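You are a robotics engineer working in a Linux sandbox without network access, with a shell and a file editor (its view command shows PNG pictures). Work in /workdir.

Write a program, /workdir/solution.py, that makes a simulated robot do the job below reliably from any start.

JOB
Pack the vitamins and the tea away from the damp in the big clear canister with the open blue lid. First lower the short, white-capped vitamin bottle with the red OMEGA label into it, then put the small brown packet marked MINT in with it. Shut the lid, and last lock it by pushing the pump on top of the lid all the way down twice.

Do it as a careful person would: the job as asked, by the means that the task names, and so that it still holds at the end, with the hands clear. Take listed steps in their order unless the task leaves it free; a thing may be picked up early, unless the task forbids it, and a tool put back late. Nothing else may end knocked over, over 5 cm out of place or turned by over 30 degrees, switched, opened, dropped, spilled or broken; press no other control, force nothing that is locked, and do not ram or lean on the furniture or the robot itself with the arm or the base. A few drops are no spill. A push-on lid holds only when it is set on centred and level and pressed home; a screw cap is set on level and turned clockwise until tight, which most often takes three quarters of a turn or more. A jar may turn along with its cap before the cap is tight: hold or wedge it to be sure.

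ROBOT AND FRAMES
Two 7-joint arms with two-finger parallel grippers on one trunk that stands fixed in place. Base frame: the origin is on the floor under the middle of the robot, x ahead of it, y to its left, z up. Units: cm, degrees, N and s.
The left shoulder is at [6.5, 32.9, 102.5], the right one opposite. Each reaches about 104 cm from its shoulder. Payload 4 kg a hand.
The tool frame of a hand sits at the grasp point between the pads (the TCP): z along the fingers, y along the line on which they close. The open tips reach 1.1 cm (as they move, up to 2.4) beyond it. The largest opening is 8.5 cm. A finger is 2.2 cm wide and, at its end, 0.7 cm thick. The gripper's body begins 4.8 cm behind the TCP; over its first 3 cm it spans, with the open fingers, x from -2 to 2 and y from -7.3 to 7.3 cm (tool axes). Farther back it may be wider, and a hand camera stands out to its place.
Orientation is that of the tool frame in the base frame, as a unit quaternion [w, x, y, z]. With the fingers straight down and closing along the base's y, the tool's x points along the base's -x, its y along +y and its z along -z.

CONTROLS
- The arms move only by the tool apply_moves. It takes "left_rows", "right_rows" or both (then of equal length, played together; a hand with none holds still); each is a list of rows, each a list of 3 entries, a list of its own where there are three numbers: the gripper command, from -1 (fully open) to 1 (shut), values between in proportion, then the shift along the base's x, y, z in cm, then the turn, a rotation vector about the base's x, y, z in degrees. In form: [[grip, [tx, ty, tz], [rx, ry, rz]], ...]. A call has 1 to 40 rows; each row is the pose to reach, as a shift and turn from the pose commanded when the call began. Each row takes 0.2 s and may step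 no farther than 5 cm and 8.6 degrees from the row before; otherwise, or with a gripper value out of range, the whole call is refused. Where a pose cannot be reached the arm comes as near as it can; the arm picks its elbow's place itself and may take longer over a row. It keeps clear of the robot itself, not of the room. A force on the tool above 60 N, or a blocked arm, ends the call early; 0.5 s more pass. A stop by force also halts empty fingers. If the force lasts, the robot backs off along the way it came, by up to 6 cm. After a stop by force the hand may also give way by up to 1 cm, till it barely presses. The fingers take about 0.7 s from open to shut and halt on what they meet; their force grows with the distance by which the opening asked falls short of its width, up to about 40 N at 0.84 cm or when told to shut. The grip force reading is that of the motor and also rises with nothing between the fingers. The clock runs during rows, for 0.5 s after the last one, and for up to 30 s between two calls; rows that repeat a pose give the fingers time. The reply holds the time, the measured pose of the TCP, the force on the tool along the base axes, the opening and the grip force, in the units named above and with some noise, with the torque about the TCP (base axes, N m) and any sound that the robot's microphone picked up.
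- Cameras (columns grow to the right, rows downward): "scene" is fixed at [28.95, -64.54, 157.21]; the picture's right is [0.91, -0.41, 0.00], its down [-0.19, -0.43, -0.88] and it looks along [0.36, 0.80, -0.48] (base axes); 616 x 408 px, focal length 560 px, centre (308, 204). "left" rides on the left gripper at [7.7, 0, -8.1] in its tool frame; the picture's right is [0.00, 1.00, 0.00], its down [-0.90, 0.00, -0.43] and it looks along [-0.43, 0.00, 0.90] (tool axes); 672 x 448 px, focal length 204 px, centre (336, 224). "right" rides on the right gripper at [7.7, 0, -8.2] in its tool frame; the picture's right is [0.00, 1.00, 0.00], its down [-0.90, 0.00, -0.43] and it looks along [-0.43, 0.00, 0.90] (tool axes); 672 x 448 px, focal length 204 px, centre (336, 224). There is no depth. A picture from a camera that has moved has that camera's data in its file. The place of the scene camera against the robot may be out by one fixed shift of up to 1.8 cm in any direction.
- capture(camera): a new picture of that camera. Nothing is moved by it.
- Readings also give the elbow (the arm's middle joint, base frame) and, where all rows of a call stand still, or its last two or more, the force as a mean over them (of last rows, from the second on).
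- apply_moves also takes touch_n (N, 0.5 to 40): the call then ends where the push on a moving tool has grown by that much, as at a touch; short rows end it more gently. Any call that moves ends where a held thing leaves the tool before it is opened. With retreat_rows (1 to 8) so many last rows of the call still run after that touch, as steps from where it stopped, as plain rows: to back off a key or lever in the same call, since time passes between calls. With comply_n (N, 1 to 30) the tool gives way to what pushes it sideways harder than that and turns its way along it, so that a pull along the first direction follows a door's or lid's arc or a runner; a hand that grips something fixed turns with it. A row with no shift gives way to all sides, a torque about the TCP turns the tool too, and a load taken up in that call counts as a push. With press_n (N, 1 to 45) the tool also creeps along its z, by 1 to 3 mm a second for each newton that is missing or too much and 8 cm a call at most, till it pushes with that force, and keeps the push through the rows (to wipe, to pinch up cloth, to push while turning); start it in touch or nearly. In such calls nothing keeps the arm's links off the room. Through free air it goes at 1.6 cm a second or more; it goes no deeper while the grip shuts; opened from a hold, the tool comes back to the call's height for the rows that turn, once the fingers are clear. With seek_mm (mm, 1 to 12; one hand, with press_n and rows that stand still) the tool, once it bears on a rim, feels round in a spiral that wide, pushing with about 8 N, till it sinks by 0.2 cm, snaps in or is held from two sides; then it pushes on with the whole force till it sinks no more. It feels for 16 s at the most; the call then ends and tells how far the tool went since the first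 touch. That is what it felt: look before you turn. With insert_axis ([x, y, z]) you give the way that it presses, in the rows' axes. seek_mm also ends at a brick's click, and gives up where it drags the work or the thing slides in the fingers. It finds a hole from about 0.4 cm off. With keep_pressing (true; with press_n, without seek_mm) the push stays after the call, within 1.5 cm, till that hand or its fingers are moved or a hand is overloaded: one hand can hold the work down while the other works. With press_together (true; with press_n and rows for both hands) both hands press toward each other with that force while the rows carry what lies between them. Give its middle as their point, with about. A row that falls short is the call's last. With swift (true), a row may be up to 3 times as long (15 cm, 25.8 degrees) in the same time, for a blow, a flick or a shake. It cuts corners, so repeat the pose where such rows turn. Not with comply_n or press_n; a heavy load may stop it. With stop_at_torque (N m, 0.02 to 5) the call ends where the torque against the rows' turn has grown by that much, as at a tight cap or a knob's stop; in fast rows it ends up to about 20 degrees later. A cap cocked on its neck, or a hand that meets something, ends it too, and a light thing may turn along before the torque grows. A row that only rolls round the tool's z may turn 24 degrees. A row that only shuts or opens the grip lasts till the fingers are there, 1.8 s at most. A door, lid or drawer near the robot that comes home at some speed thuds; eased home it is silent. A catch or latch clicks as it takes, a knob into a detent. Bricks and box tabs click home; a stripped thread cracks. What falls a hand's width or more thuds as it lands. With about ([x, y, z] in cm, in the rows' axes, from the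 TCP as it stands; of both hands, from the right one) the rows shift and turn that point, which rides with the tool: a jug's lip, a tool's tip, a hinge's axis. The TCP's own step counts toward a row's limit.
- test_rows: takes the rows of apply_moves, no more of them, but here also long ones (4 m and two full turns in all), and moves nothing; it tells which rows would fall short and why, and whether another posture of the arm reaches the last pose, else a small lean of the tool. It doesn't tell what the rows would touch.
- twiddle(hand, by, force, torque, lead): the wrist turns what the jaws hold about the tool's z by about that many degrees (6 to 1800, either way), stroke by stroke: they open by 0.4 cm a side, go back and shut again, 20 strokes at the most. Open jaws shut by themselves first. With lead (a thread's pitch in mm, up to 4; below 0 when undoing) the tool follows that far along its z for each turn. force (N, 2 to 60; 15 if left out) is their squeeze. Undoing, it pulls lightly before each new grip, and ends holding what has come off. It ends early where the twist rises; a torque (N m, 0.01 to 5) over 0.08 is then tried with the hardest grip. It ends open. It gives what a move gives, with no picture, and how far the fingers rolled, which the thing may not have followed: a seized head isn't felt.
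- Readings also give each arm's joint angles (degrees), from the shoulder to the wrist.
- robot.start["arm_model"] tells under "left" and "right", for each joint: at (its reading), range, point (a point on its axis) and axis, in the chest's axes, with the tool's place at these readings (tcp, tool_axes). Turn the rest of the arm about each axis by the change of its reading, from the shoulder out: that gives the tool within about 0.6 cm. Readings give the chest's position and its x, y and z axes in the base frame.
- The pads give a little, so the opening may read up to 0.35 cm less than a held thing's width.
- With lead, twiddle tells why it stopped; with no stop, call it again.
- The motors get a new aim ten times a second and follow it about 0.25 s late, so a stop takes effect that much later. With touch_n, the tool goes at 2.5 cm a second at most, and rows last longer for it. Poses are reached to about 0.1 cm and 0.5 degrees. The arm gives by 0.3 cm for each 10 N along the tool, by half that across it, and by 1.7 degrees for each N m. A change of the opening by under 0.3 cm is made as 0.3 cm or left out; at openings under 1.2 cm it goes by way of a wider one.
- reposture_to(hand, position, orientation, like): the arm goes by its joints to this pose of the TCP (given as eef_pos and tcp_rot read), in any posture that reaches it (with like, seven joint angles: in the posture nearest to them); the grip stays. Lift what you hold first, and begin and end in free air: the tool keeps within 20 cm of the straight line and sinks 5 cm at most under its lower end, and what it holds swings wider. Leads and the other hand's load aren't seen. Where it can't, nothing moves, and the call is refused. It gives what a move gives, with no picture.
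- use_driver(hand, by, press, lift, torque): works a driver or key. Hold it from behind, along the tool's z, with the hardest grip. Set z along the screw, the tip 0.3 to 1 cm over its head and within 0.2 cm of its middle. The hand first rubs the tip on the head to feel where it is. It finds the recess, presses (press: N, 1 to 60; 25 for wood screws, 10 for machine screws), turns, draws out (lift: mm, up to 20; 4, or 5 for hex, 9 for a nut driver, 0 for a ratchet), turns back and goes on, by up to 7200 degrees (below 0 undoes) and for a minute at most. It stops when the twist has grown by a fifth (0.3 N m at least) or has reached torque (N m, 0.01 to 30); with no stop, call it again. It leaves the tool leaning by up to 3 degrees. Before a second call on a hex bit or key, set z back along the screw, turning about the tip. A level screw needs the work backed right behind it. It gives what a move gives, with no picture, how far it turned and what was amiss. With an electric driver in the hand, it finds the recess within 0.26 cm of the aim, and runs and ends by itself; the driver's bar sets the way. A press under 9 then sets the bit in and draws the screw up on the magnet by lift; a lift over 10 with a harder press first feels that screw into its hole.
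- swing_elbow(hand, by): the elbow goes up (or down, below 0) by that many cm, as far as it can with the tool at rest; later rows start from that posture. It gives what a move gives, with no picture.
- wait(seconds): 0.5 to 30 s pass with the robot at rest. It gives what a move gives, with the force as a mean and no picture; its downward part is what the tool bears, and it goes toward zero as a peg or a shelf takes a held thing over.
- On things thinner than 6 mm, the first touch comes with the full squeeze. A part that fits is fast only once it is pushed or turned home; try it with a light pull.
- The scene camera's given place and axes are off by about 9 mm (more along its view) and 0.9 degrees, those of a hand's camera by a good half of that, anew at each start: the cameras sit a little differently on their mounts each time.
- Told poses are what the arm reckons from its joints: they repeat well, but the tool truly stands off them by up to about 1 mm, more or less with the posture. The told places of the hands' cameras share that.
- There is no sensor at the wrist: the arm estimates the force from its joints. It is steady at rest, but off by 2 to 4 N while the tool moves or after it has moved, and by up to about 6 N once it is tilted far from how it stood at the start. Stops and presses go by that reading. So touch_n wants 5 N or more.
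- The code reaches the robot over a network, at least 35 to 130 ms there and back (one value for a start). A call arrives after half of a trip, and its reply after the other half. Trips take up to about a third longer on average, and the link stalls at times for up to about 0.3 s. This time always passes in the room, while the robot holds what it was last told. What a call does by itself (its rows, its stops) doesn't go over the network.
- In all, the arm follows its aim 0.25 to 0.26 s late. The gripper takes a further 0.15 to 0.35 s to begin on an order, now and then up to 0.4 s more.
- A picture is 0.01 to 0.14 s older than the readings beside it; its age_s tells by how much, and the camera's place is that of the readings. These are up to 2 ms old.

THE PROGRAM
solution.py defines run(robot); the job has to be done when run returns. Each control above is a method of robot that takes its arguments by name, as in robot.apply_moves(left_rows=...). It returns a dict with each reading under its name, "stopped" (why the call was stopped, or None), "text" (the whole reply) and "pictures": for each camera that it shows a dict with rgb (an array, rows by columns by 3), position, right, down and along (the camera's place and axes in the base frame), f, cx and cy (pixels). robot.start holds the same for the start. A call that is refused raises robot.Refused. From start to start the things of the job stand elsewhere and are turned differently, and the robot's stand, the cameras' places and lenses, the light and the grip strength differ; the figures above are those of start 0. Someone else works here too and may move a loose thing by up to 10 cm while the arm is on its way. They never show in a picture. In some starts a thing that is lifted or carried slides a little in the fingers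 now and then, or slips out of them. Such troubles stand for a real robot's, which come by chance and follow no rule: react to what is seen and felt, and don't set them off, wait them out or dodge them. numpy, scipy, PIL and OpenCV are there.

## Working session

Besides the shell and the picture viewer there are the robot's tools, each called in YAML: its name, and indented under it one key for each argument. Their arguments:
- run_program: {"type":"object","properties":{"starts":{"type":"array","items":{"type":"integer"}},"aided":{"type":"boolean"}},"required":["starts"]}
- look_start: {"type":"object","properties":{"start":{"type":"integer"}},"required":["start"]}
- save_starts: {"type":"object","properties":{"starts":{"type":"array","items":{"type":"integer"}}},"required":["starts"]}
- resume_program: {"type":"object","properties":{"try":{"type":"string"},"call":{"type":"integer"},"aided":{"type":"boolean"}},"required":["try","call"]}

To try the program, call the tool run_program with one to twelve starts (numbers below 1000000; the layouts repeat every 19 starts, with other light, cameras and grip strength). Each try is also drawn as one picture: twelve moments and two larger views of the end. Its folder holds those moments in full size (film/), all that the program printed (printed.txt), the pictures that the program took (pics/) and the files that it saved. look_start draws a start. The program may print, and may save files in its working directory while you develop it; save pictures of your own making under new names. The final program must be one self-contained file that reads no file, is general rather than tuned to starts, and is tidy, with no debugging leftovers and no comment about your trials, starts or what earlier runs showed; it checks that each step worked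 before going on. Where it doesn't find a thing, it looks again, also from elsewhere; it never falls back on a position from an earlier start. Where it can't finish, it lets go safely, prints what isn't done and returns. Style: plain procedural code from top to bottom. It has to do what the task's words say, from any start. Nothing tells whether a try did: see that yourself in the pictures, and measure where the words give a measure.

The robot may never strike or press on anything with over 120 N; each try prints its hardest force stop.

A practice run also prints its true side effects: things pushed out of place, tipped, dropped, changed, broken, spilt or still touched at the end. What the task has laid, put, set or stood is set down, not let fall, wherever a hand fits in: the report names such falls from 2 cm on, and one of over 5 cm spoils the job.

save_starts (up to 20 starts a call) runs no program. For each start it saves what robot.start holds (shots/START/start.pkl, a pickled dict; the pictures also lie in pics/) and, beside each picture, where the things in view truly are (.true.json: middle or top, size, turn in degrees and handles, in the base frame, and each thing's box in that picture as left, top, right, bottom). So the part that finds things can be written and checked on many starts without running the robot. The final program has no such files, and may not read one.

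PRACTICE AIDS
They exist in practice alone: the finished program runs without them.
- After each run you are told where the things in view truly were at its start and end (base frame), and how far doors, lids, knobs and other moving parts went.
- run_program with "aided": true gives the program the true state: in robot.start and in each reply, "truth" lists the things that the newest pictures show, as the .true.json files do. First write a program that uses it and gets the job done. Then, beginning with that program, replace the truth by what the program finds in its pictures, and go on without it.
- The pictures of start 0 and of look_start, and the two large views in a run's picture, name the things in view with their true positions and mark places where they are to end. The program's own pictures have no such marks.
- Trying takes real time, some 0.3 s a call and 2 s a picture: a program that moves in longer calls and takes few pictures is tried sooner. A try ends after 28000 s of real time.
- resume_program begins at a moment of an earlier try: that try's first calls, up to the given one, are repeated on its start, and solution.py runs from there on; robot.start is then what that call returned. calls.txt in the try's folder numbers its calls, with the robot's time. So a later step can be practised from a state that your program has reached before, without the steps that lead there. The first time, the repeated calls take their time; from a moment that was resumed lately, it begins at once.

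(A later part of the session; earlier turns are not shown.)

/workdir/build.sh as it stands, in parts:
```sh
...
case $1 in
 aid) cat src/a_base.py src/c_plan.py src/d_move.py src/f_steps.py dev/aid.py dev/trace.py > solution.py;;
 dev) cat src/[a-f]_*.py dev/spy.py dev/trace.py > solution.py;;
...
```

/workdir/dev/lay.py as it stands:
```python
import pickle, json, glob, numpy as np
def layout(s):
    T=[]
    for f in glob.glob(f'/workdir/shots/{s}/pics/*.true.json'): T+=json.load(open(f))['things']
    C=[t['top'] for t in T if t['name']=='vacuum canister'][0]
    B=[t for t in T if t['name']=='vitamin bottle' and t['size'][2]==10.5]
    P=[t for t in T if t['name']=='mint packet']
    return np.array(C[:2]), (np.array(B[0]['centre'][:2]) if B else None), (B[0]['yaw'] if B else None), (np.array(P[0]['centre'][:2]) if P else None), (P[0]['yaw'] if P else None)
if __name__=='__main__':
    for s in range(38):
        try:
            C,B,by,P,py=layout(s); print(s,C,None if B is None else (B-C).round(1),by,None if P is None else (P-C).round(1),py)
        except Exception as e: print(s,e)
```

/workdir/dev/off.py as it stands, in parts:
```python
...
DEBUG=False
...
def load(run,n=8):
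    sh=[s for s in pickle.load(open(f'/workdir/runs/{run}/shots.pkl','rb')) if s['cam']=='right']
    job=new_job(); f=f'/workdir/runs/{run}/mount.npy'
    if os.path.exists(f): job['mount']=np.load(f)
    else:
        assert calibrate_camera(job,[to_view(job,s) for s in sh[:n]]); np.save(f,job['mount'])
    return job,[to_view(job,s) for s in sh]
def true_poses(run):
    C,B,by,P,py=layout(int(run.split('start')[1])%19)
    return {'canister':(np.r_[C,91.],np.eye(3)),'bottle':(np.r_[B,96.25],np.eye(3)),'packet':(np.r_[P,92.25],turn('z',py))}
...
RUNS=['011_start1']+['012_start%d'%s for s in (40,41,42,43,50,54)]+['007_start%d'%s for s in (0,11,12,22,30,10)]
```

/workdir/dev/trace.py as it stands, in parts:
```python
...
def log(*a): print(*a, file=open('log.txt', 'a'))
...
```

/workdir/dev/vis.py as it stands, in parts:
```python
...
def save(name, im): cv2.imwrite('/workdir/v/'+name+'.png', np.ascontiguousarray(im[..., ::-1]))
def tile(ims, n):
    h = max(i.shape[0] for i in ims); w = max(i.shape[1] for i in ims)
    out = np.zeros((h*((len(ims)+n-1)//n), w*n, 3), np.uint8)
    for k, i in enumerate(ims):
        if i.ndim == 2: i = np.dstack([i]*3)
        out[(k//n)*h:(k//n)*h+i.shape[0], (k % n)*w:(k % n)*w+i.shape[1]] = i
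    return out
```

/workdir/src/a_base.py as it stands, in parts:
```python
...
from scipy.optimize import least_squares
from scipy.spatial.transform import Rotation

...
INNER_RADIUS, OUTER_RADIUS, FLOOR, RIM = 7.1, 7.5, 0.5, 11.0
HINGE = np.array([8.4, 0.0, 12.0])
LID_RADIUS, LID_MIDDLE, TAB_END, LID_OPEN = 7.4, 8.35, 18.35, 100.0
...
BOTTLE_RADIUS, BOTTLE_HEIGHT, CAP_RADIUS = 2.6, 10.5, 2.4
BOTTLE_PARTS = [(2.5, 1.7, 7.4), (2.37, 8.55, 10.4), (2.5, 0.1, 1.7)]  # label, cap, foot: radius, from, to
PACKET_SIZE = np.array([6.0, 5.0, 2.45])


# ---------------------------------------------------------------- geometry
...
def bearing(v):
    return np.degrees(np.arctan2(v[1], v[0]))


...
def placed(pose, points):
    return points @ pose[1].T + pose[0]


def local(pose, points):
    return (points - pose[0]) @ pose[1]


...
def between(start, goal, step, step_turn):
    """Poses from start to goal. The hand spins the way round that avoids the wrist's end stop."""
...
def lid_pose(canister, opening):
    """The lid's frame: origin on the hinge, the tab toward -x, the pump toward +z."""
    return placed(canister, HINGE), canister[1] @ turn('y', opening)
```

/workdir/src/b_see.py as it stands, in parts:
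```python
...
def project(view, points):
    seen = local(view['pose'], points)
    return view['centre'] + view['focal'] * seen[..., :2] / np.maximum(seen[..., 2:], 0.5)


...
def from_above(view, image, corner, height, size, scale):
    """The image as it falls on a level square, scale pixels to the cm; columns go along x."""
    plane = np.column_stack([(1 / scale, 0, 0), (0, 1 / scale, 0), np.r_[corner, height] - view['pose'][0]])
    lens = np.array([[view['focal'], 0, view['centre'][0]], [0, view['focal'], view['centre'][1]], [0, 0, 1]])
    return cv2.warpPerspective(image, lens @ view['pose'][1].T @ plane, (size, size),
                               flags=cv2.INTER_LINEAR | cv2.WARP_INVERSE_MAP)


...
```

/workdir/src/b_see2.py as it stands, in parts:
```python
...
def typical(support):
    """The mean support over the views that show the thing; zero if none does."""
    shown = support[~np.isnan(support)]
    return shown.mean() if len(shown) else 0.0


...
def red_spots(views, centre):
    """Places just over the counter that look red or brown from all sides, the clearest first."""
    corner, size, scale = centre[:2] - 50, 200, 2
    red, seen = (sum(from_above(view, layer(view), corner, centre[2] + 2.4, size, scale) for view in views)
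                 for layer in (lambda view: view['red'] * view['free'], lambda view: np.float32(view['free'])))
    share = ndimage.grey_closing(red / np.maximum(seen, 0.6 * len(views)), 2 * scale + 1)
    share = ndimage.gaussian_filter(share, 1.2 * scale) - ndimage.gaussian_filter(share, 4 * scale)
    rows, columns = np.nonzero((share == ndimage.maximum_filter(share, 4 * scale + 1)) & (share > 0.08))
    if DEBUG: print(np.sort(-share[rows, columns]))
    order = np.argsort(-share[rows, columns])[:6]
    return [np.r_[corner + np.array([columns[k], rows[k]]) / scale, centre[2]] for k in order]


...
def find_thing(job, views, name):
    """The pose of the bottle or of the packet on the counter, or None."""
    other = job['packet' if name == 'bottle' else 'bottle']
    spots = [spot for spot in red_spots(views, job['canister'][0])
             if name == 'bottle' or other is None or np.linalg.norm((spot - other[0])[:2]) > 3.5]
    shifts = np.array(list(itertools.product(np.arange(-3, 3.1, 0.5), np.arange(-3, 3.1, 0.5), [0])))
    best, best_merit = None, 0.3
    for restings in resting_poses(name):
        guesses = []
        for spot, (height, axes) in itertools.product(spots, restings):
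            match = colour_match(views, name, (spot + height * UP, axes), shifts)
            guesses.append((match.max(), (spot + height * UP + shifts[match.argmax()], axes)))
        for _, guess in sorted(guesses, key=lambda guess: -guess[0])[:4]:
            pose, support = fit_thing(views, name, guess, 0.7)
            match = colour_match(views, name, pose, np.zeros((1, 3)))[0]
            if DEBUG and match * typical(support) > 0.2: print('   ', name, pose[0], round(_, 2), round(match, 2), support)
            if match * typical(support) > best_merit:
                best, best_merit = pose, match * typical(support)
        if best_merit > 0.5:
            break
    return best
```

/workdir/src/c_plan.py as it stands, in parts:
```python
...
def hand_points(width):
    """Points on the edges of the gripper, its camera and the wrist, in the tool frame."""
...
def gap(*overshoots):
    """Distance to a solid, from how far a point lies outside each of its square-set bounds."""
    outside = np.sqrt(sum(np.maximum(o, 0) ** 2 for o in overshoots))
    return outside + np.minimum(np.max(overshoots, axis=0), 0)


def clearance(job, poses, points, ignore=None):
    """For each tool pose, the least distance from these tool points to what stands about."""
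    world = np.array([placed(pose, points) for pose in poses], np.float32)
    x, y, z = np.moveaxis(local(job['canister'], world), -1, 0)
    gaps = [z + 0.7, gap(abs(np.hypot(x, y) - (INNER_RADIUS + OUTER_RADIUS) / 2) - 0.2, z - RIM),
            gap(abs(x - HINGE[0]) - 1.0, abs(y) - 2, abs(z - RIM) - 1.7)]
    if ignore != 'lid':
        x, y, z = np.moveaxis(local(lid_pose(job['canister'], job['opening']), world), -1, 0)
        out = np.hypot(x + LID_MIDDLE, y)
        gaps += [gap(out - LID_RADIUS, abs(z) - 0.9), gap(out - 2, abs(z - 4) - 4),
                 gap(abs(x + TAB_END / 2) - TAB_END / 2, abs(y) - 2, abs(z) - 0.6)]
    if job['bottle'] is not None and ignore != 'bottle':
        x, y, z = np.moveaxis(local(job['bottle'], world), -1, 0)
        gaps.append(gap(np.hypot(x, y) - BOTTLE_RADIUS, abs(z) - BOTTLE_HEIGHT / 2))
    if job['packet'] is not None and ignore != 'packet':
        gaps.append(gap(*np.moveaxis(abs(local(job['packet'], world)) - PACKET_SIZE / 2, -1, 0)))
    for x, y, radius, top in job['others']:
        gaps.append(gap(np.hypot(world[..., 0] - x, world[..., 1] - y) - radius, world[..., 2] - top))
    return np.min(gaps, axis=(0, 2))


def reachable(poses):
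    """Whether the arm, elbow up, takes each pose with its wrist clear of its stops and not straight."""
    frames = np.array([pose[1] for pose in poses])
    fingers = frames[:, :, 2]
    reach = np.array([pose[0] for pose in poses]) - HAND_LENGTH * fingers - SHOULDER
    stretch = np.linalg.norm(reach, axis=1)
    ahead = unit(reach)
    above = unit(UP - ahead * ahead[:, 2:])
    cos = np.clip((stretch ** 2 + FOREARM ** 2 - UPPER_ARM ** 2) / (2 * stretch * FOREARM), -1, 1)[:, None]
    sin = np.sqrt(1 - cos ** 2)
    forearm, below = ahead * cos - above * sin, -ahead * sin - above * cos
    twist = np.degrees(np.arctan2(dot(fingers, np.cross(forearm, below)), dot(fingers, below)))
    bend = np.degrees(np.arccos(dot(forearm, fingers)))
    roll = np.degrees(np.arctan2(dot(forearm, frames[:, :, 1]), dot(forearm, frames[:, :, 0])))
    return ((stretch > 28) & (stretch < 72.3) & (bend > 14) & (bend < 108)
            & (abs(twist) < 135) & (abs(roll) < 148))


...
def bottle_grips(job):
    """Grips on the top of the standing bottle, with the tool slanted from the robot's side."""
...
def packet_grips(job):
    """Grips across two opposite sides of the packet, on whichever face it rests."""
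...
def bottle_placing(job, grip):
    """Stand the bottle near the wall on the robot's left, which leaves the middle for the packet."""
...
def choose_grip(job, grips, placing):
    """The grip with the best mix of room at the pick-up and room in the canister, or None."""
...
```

```bash
cd /workdir; python3 - <<'E'
p='src/b_see2.py'; s=open(p).read()
s=s.replace("    if DEBUG: print(np.sort(-share[rows, columns]))\n","")
s=s.replace("(share > 0.08)","(share > 0.12)")
s=s.replace("if match * typical(support) > best_merit:","if typical(support) > 0.62 and match * typical(support) > best_merit:")
s=s.replace("if best_merit > 0.5","if best_merit > 0.42")
s+='''

def clutter_points(views, corner, size):
    """Points on the edges of whatever stands on a square of the counter.

    The views are laid on one level after another; an edge belongs to the level where they agree on it.
    """
    scale, found = 5, []
    greys = [np.log(view['colour'].mean(axis=2) + 0.17) for view in views]
    frees = [cv2.erode(view['free'], np.ones((11, 11), np.uint8), borderValue=0) for view in views]

    def nearby(image):
        return cv2.blur(image, (7, 7))

    for height in corner[2] + np.arange(-0.8, 24, 0.4):
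        layers = []
        for view, grey, free in zip(views, greys, frees):
            flat, shown = (from_above(view, image, corner[:2], height, size * scale, scale) for image in (grey, free))
            mean = nearby(flat)
            layers.append((flat, mean, shown / np.sqrt(np.maximum(nearby(flat * flat) - mean * mean, 0) + 0.0004)))
        alike = [(nearby(a * b) - mean_a * mean_b) * weight_a * weight_b
                 for (a, mean_a, weight_a), (b, mean_b, weight_b) in itertools.combinations(layers, 2)]
        score = np.partition(alike, -PAIRS, axis=0)[-PAIRS:].mean(0)
        slope = np.hypot(*(sum(cv2.Sobel(flat, -1, *way) * weight for flat, _, weight in layers)
                           for way in ((1, 0), (0, 1))))
        rows, columns = np.nonzero(score > 0.6)
        sharp = slope > SHARP * cv2.dilate(slope, np.ones((5, 5)))
        found.append(np.column_stack([corner[0] + columns / scale, corner[1] + rows / scale,
                                      np.full(len(rows), height), score[rows, columns], sharp[rows, columns]]))
    points, score, sharp = np.split(np.vstack(found), (3, 4), axis=1)
    score, votes = score[:, 0], 0
    for view in views:
        columns, rows = np.clip(np.round(project(view, points)) + 1, 0, np.array(view['free'].shape[::-1]) + 1).astype(int).T
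        best = np.full(np.add(view['free'].shape, 2), 2.0)
        best[1:-1, 1:-1] = 0
        np.maximum.at(best, (rows, columns), score)
        votes += score > cv2.dilate(best, np.ones((2, 2)))[rows, columns] - 0.015
    return points[(votes >= VOTES) & (score > 0.7) & (sharp[:, 0] > 0)]
'''
open(p,'w').write(s)
E
cd dev; cat > t5.py <<'E'
from off import *
import off
off.PAIRS=10; off.SHARP=0.75; off.VOTES=4
ims=[]
for run in ['011_start1','012_start40','012_start42','012_start43','012_start50','007_start22']:
    job,V=load(run); T=true_poses(run); V=[v for v in V if v['tag'] not in ('recheck','lower_in','shut_lid','pump')][:8]
    C=T['canister'][0]; O=C+(-15,-12,0); t=time.time(); P=clutter_points(V,O,52); print(time.time()-t,len(P))
    P=P[P[:,2]>94]; P=P[np.argsort(P[:,2])]
    im=np.zeros((624,624,3),np.uint8); f=lambda x,y:(int(624-(y-O[1])*12),int(624-(x-O[0])*12))
    cm=cv2.applyColorMap(np.arange(256,dtype=np.uint8)[None],cv2.COLORMAP_TURBO)[0,:,::-1]
    for p in P: cv2.circle(im,f(*p[:2]),1,cm[int((p[2]-91)*10.5)].tolist(),-1)
    for x,y,r in ((3.3,21.5,2.6),(-.5,26.5,1.9),(-3,33,1.7),(-4.3,38.5,1.7),(23.7,7,11.4),(0,0,7.5),(*(T['bottle'][0]-C)[:2],2.6)): cv2.circle(im,f(C[0]+x,C[1]+y),int(r*12),(255,255,255),1)
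    ims.append(im)
save('a',tile(ims,3))
E
python3 t5.py
```

```text
1.757110357284546 20477
1.6620023250579834 21582
1.708247184753418 19369
1.2910652160644531 10623
1.7729308605194092 16668
1.6866319179534912 21633
```

View /workdir/v/a.png

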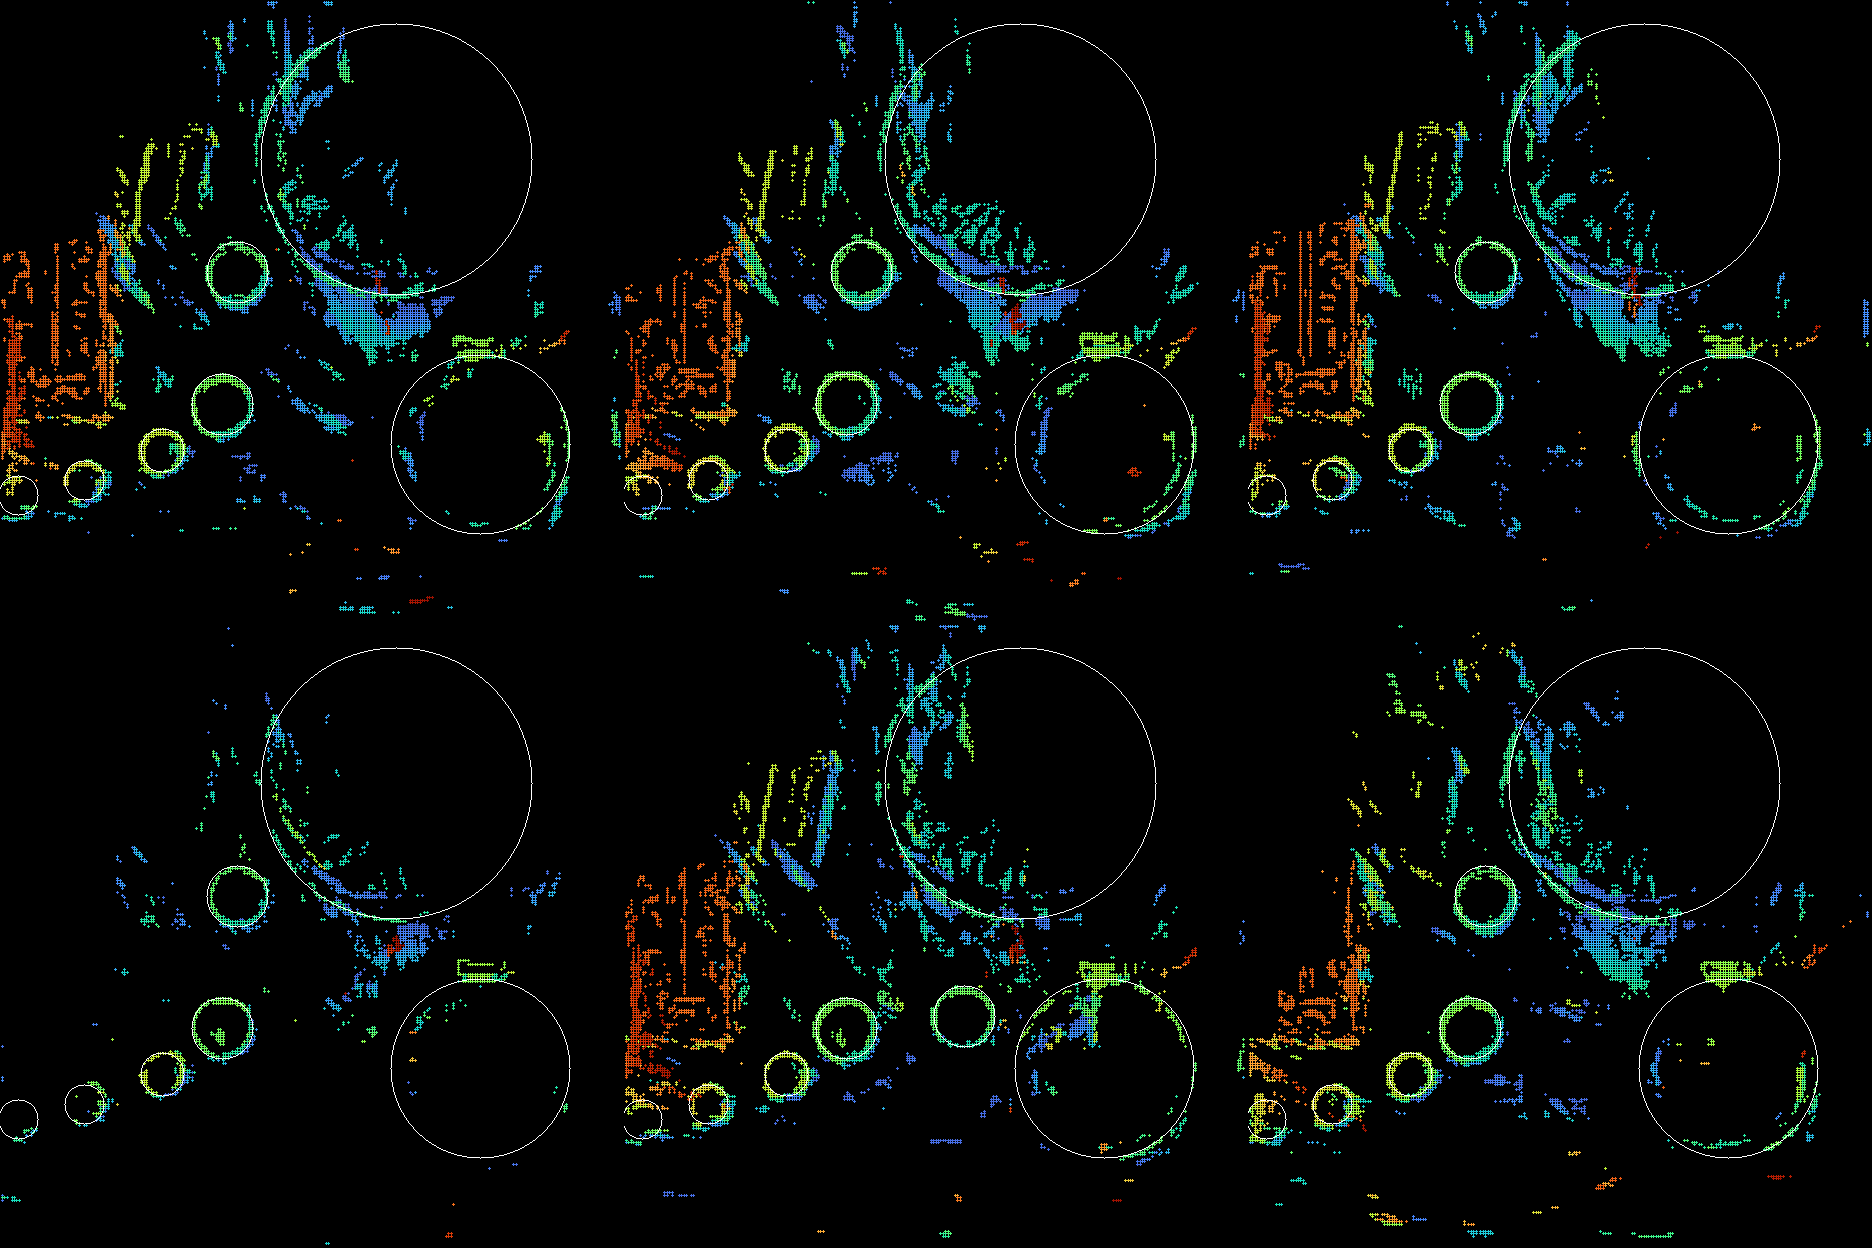

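```bash
cd /workdir; python3 - <<'E'
p='src/b_see2.py'; s=open(p).read()
a=s.index("    score, votes = score[:, 0], 0")
s=s[:a]+'''    score, votes, bare = score[:, 0], 0, 0
    for view, grey, free in zip(views, greys, frees):
        height, width = grey.shape
        columns, rows = np.clip(np.round(project(view, points)), 0, (width - 1, height - 1)).astype(int).T
        best = np.zeros(grey.shape)
        np.maximum.at(best, (rows, columns), score)
        votes += free[rows, columns] * (score > cv2.dilate(best, np.ones((2, 2)))[rows, columns] - 0.015)
        smooth = cv2.morphologyEx(grey, cv2.MORPH_GRADIENT, np.ones((KS, KS))) < SMOOTH
        bare += (free * smooth * (view['white'] > 0.1))[rows, columns]
    return points[(votes >= VOTES) & (bare < BARE) & (score > 0.7) & (sharp[:, 0] > 0)]
'''
open(p,'w').write(s)
E
cd dev; sed -i 's/off.VOTES=4/off.VOTES=4; off.KS=3; off.SMOOTH=0.06; off.BARE=1/' t5.py; python3 t5.py
```

```text
1.85817551612854 10866
1.815669298171997 12688
1.7497360706329346 11098
1.3495008945465088 7660
1.793086290359497 11502
1.7632944583892822 14729
```

View /workdir/v/a.png

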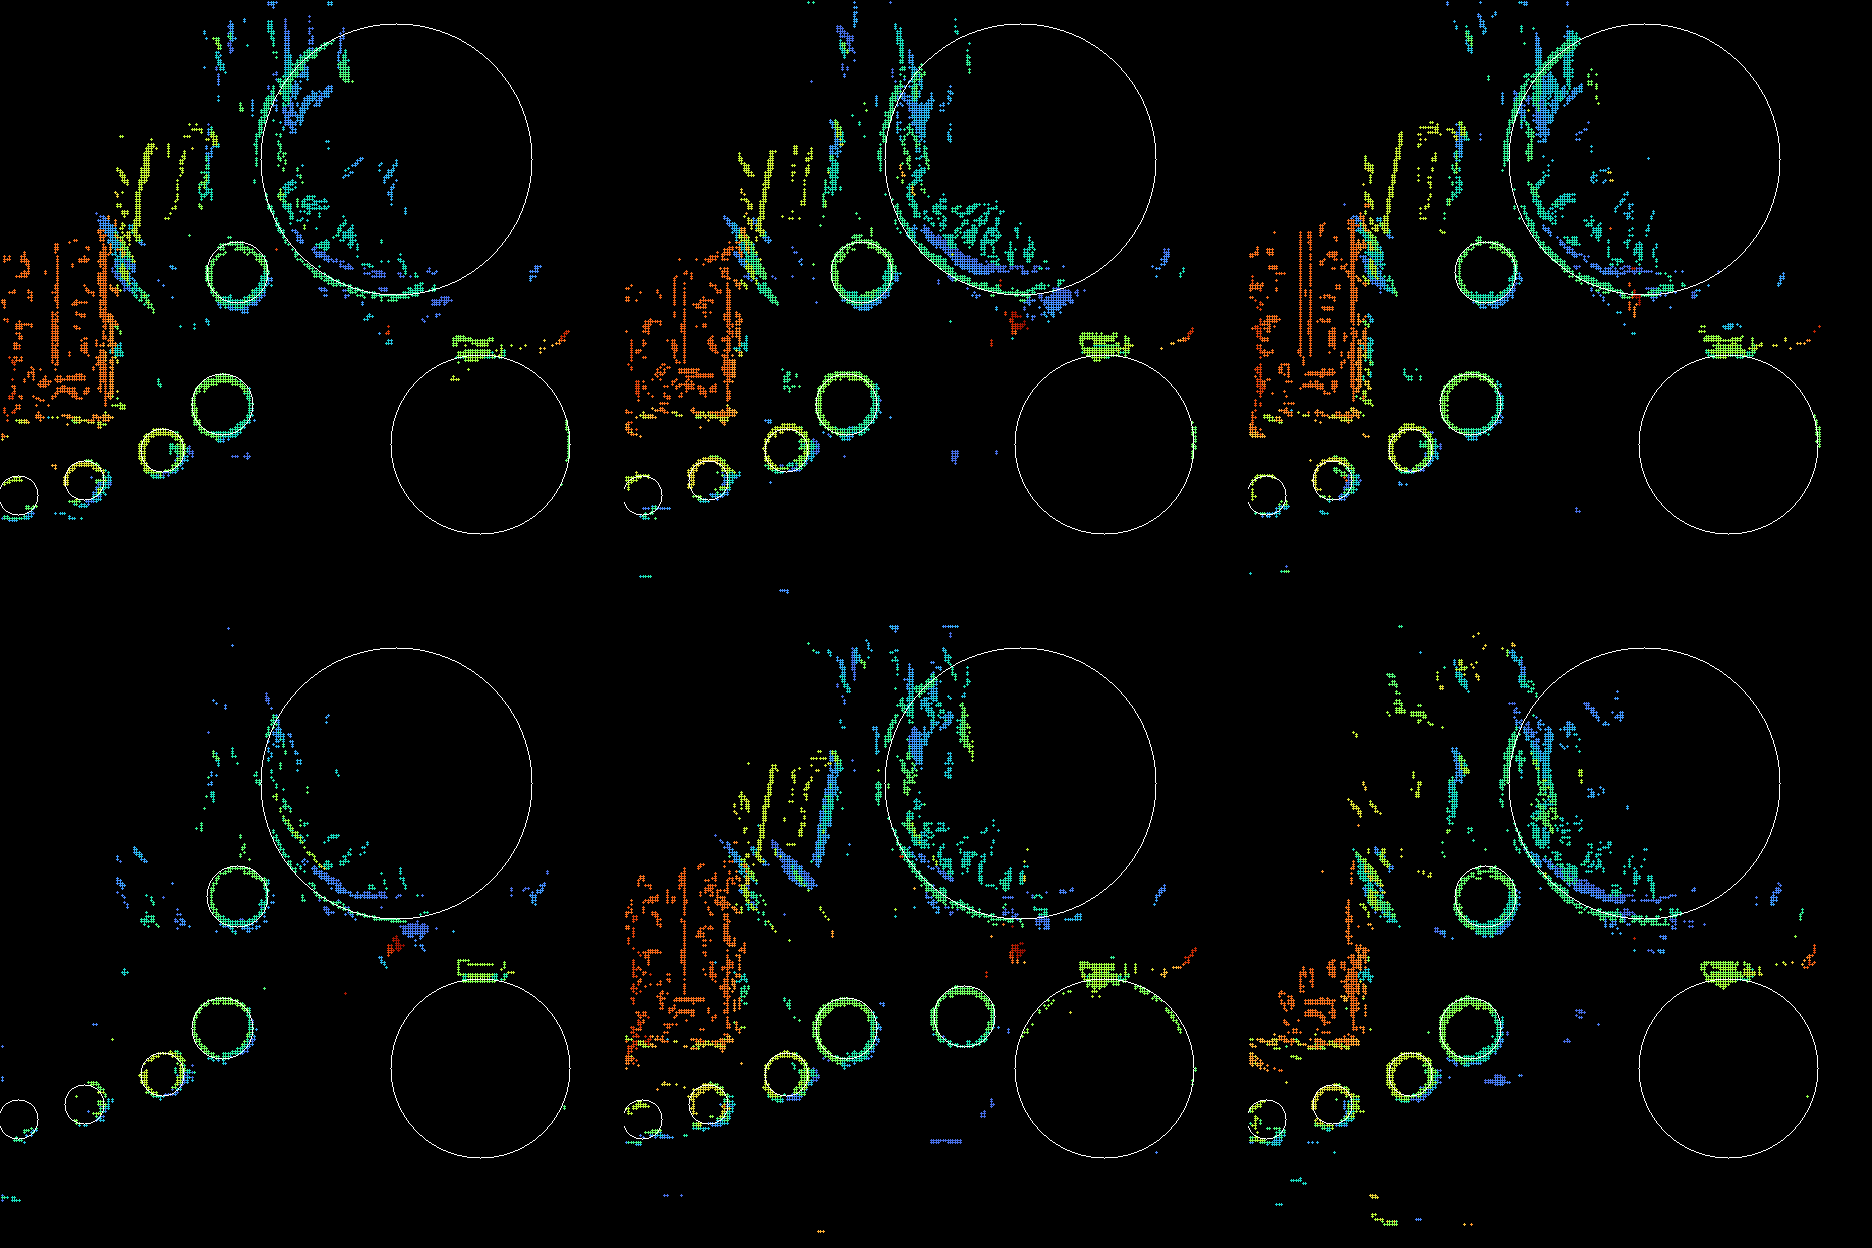

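```bash
cd /workdir; python3 - <<'E'
p='src/b_see2.py'; s=open(p).read()
s=s.replace("(KS, KS))) < SMOOTH","(3, 3))) < 0.06").replace("(votes >= VOTES) & (bare < BARE)","(votes >= 4) & (bare == 0)").replace("PAIRS","10").replace("SHARP","0.75")
s+='''

def map_clutter(job, views):
    """Note, for a grid of places around the job's things, how far each is from any other thing."""
    things = np.array([job[name][0] for name in ('canister', 'bottle', 'packet') if job[name]])
    size = int(np.ptp(things[:, :2], axis=0).max()) + 30
    corner = np.r_[(things.min(0) + things.max(0))[:2] / 2 - size / 2, job['canister'][0][2]]
    points = clutter_points(views, corner, size)
    points = points[(points[:, 2] > corner[2] + 4.5) & (distance_to_things(job, points) > 1.0)]
    points = points[KDTree(points).query_ball_point(points, 1.2, return_length=True) >= 14]
    cells = np.round((points - corner) / CELL).astype(int)
    heights = np.zeros((int(size / CELL) + 2,) * 2, np.uint8)
    np.maximum.at(heights, tuple(cells[:, :2].T), cells[:, 2] + 1)
    heights = cv2.morphologyEx(heights, cv2.MORPH_CLOSE, cv2.getStructuringElement(cv2.MORPH_ELLIPSE, (17, 17)))
    empty = np.pad(np.arange(heights.max() + 20) >= heights[..., None], 20, constant_values=True)
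    job['clutter'] = corner - 20 * CELL, ndimage.distance_transform_edt(empty, CELL).astype(np.float32)
'''
open(p,'w').write(s)
p='src/a_base.py'; s=open(p).read()
s=s.replace("from scipy.spatial.transform","from scipy.spatial import KDTree\nfrom scipy.spatial.transform")
s=s.replace("PACKET_SIZE = np.array([6.0, 5.0, 2.45])\n","PACKET_SIZE = np.array([6.0, 5.0, 2.45])\nCELL = 0.3  # the grid of the map of all else that stands on the counter\n")
open(p,'w').write(s)
p='src/c_plan.py'; s=open(p).read()
a=s.index('def clearance('); b=s.index('def reachable(')
s=s[:a]+'''def distance_to_things(job, world, ignore=None):
    """How far points in the base frame are from the counter and from the things of the job."""
    x, y, z = np.moveaxis(local(job['canister'], world), -1, 0)
    gaps = [z + 0.7, gap(abs(np.hypot(x, y) - (INNER_RADIUS + OUTER_RADIUS) / 2) - 0.2, z - RIM),
            gap(abs(x - HINGE[0]) - 1.0, abs(y) - 2, abs(z - RIM + 0.5) - 2.2)]
    x, y, z = np.moveaxis(local(lid_pose(job['canister'], job['opening']), world), -1, 0)
    out = np.hypot(x + LID_MIDDLE, y)
    gaps += [gap(out - LID_RADIUS, abs(z) - 0.9), gap(out - 2, abs(z - 4) - 4),
             gap(abs(x + TAB_END / 2) - TAB_END / 2, abs(y) - 2, abs(z) - 0.6)]
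    if job['bottle'] and ignore != 'bottle':
        x, y, z = np.moveaxis(local(job['bottle'], world), -1, 0)
        gaps.append(gap(np.hypot(x, y) - BOTTLE_RADIUS, abs(z) - BOTTLE_HEIGHT / 2))
    if job['packet'] and ignore != 'packet':
        gaps.append(gap(*np.moveaxis(abs(local(job['packet'], world)) - PACKET_SIZE / 2, -1, 0)))
    return np.min(gaps, axis=0)


def clearance(job, poses, points, ignore=None):
    """For each tool pose, the least distance from these tool points to what stands about."""
    world = np.array([placed(pose, points) for pose in poses], np.float32)
    gaps = distance_to_things(job, world, ignore)
    if job['clutter']:
        corner, distances = job['clutter']
        gaps = np.minimum(gaps, ndimage.map_coordinates(distances, np.moveaxis(world - corner, -1, 0) / CELL,
                                                        order=1, mode='nearest'))
    return gaps.min(axis=1)


'''+s[b:]
open(p,'w').write(s)
E
cd dev; cat > t6.py <<'E'
from off import *
import off
OTH=((3.3,21.5,2.6,11),(-.5,26.5,1.9,13.5),(-3,33,1.7,14.5),(-4.3,38.5,1.7,13),(23.7,7,11.4,9.5))
def true_room(T,grip):
    C=T['canister'][0]; h=hand_points(grip['spread']); W=np.vstack([placed(p,h) for p in [grip['pose']]+between(grip['pose'],grip['before'],1,5)])
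    return [round(float(gap(np.hypot(W[:,0]-C[0]-x,W[:,1]-C[1]-y)-r,W[:,2]-91-t).min()),2) for x,y,r,t in (OTH[0],OTH[1],OTH[4])]
ims=[]
for run in RUNS:
    job,V=load(run); T=true_poses(run); V=[v for v in V if v['tag'] not in ('recheck','lower_in','shut_lid','pump')][:8]
    job.update(T); job['opening']=100; t=time.time(); map_clutter(job,V); t=time.time()-t
    g=choose_grip(job,bottle_grips(job),bottle_placing); o=[run,'%.1fs'%t]
    f=lambda g: g and ('y%.0f'%bearing(g['pose'][1][:,0]),g['kind'],'%.2f'%g['room'],true_room(T,g))
    o.append(f(g)); d=bottle_placing(job,g); p=d['way'][-1]; job['bottle']=(placed(p,g['held'][0]),np.eye(3))
    g=choose_grip(job,packet_grips(job),packet_placing); o.append(f(g)); print(*o)
    H=(job['clutter'][1]==0).sum(2); ims.append(cv2.resize(np.ascontiguousarray((cv2.applyColorMap(np.uint8(H*3.1),cv2.COLORMAP_TURBO)[...,::-1]*(H>0)[...,None])[::-1,::-1][20:-20,20:-20]),None,fx=2,fy=2,interpolation=0))
save('a',tile(ims,5))
E
python3 t6.py
```

```text
011_start1 2.1s ('y40', 35, '0.84', [2.22, 6.2, 0.09]) ('y-16', (0, 40, -1, 0), '1.46', [2.57, 4.51, 14.13])
012_start40 2.0s ('y20', 35, '0.70', [2.22, 5.87, 0.68]) ('y-9', (1, 40, -1, 0), '1.10', [2.89, 4.98, 13.45])
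012_start41 2.3s ('y50', 35, '0.97', [1.75, 6.95, 0.08]) ('y-13', (0, 50, -1, 0), '0.34', [0.9, 4.01, 11.62])
012_start42 2.3s ('y-10', 35, '1.26', [2.13, 3.72, 1.08]) ('y29', (1, 20, -1, 0), '1.45', [4.79, 6.35, 15.97])
012_start43 1.7s ('y40', 40, '0.83', [1.84, 5.97, 0.06]) ('y-7', (1, 30, -1, 0), '1.43', [5.99, 5.83, 18.09])
012_start50 1.6s ('y50', 35, '0.55', [3.66, 9.6, 4.45]) ('y0', (0, 30, -1, 0), '1.49', [4.8, 5.69, 14.2])
012_start54 2.2s ('y-10', 35, '1.13', [2.13, 3.72, 1.08]) ('y130', (1, 0, 1, 0), '1.19', [0.11, 2.42, 3.58])
007_start0 2.2s ('y40', 40, '0.49', [1.3, 2.59, 3.14]) ('y-19', (1, 40, -1, 0), '0.70', [1.12, 3.65, 12.65])
007_start11 2.2s ('y50', 30, '1.43', [1.42, 2.83, 3.62]) ('y15', (1, 30, -1, 0), '1.43', [5.74, 4.57, 18.74])
007_start12 1.4s ('y50', 35, '0.55', [3.66, 9.6, 4.45]) ('y0', (0, 30, -1, 0), '1.49', [4.8, 5.69, 14.2])
007_start22 1.9s ('y20', 35, '0.56', [2.22, 5.87, 0.68]) ('y-13', (0, 50, -1, 0), '0.34', [0.9, 4.01, 11.62])
007_start30 2.1s ('y60', 30, '1.02', [0.97, 3.29, 3.52]) ('y15', (1, 30, -1, 0), '1.43', [5.74, 4.57, 18.74])Traceback (most recent call last):
  File "/workdir/dev/t6.py", line 13, in <module>
    o.append(f(g)); d=bottle_placing(job,g); p=d['way'][-1]; job['bottle']=(placed(p,g['held'][0]),np.eye(3))
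                      ~~~~~~~~~~~~~~^^^^^^^
  File "/workdir/src/c_plan.py", line 225, in bottle_placing
    middle, axes = grip['held']
                   ~~~~^^^^^^^^
TypeError: 'NoneType' object is not subscriptable
```

View /workdir/v/a.png

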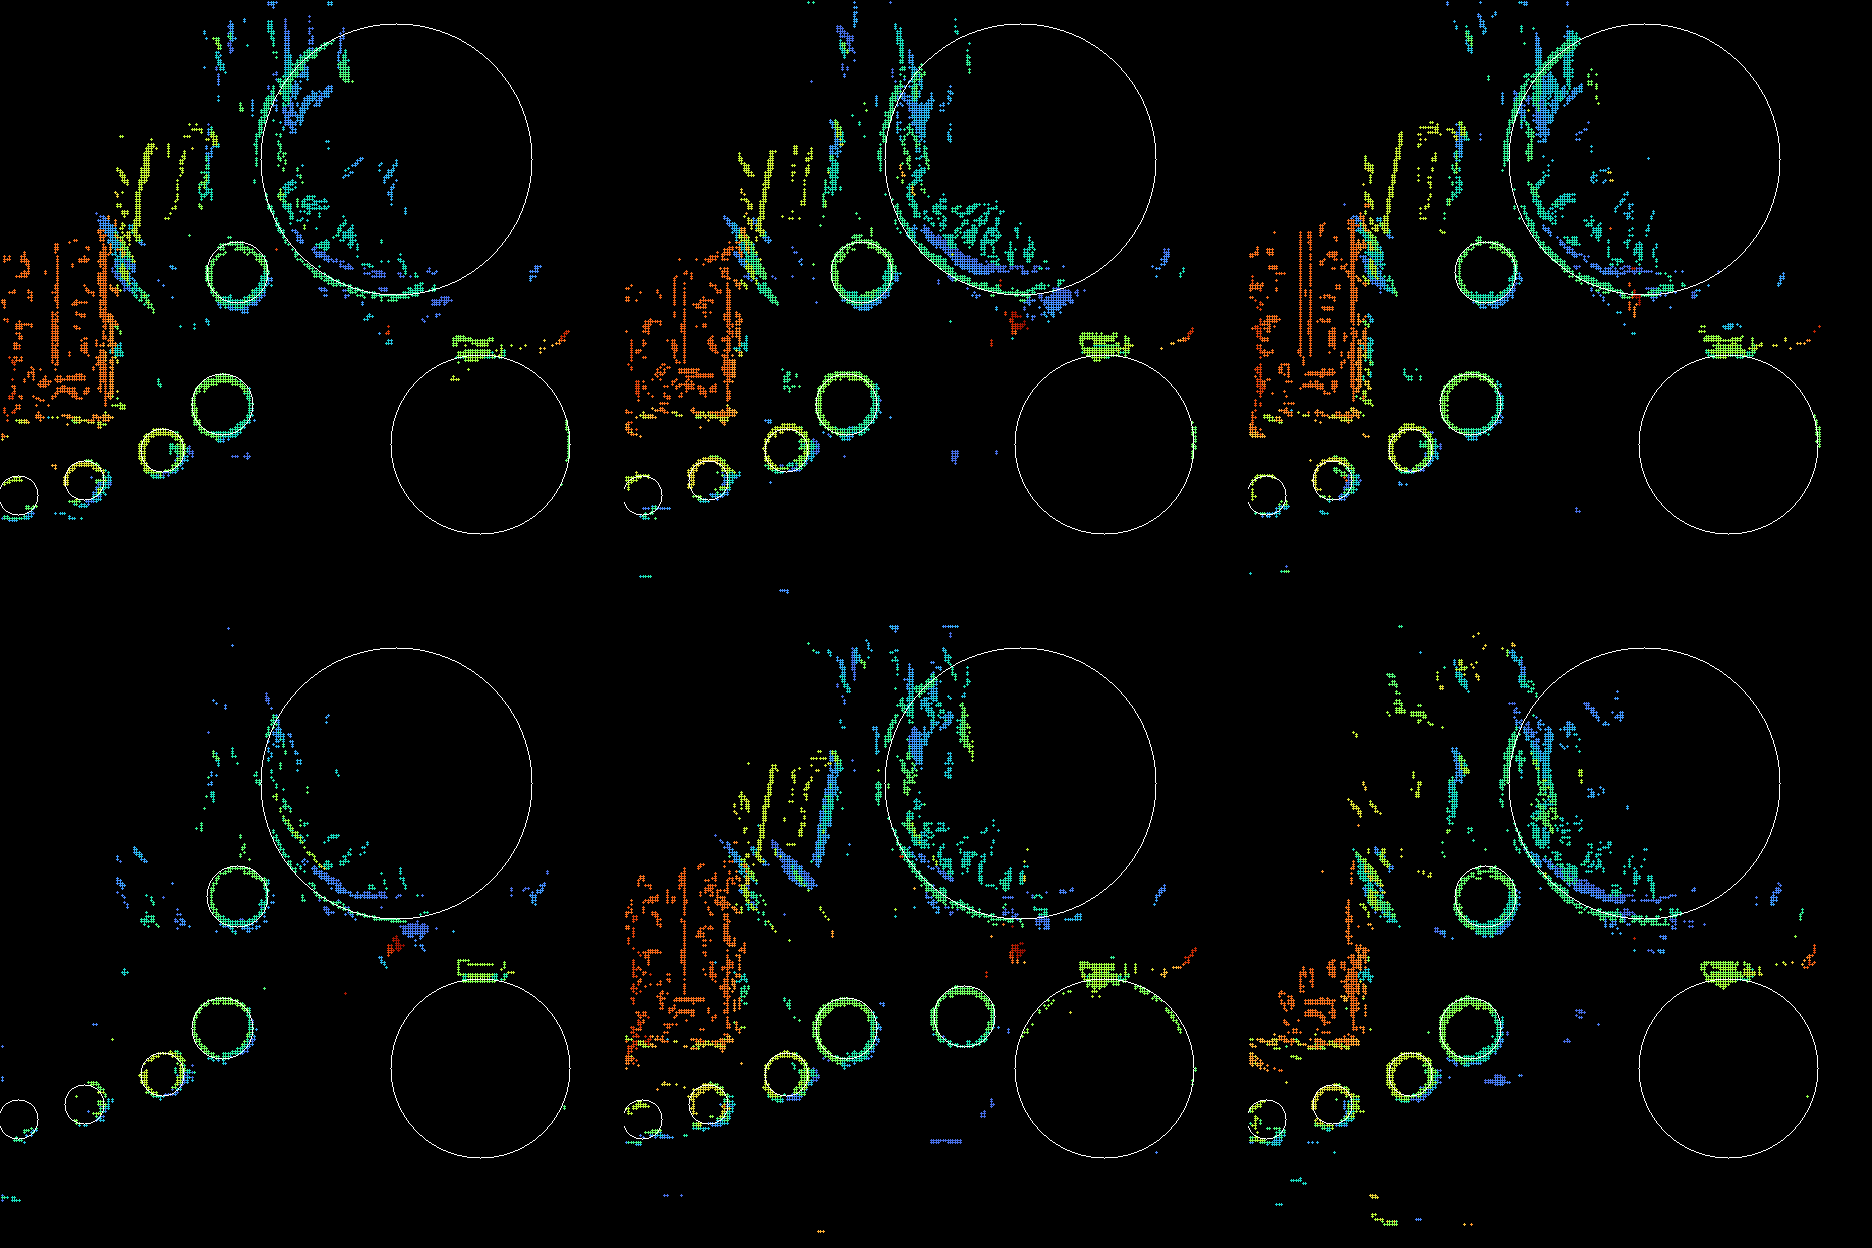

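```bash
cd /workdir/dev; cat > t7.py <<'E'
from off import *
OTH=((3.3,21.5,2.6,11),(-.5,26.5,1.9,13.5),(-3,33,1.7,14.5),(-4.3,38.5,1.7,13),(23.7,7,11.4,9.5))
def show_map(job,T):
    cor,D=job['clutter']; H=(D==0).sum(2); C=T['canister'][0]
    im=cv2.resize(np.ascontiguousarray((cv2.applyColorMap(np.uint8(H*3.1),cv2.COLORMAP_TURBO)[...,::-1]*(H>0)[...,None])[::-1,::-1]),None,fx=3,fy=3,interpolation=0)
    n=len(im); f=lambda x,y:(int(n-((y-cor[1])/CELL+.5)*3),int(n-((x-cor[0])/CELL+.5)*3))
    for x,y,r,*_ in OTH+((0,0,7.5),(*(T['bottle'][0]-C)[:2],2.6),(*(T['packet'][0]-C)[:2],2.5)): cv2.circle(im,f(C[0]+x,C[1]+y),int(r*10),(255,255,255),1)
    return im[60:-60,60:-60]
if __name__=='__main__':
  ims=[]
  for run in ['011_start1','012_start41','012_start43','012_start54','007_start10','007_start0']:
    job,V=load(run); T=true_poses(run); V=[v for v in V if v['tag'] not in ('recheck','lower_in','shut_lid','pump')][:8]
    job.update(T); job['opening']=100; map_clutter(job,V); ims.append(show_map(job,T))
  save('a',tile(ims,3))
E
python3 t7.py
```

```text
(no output)
```

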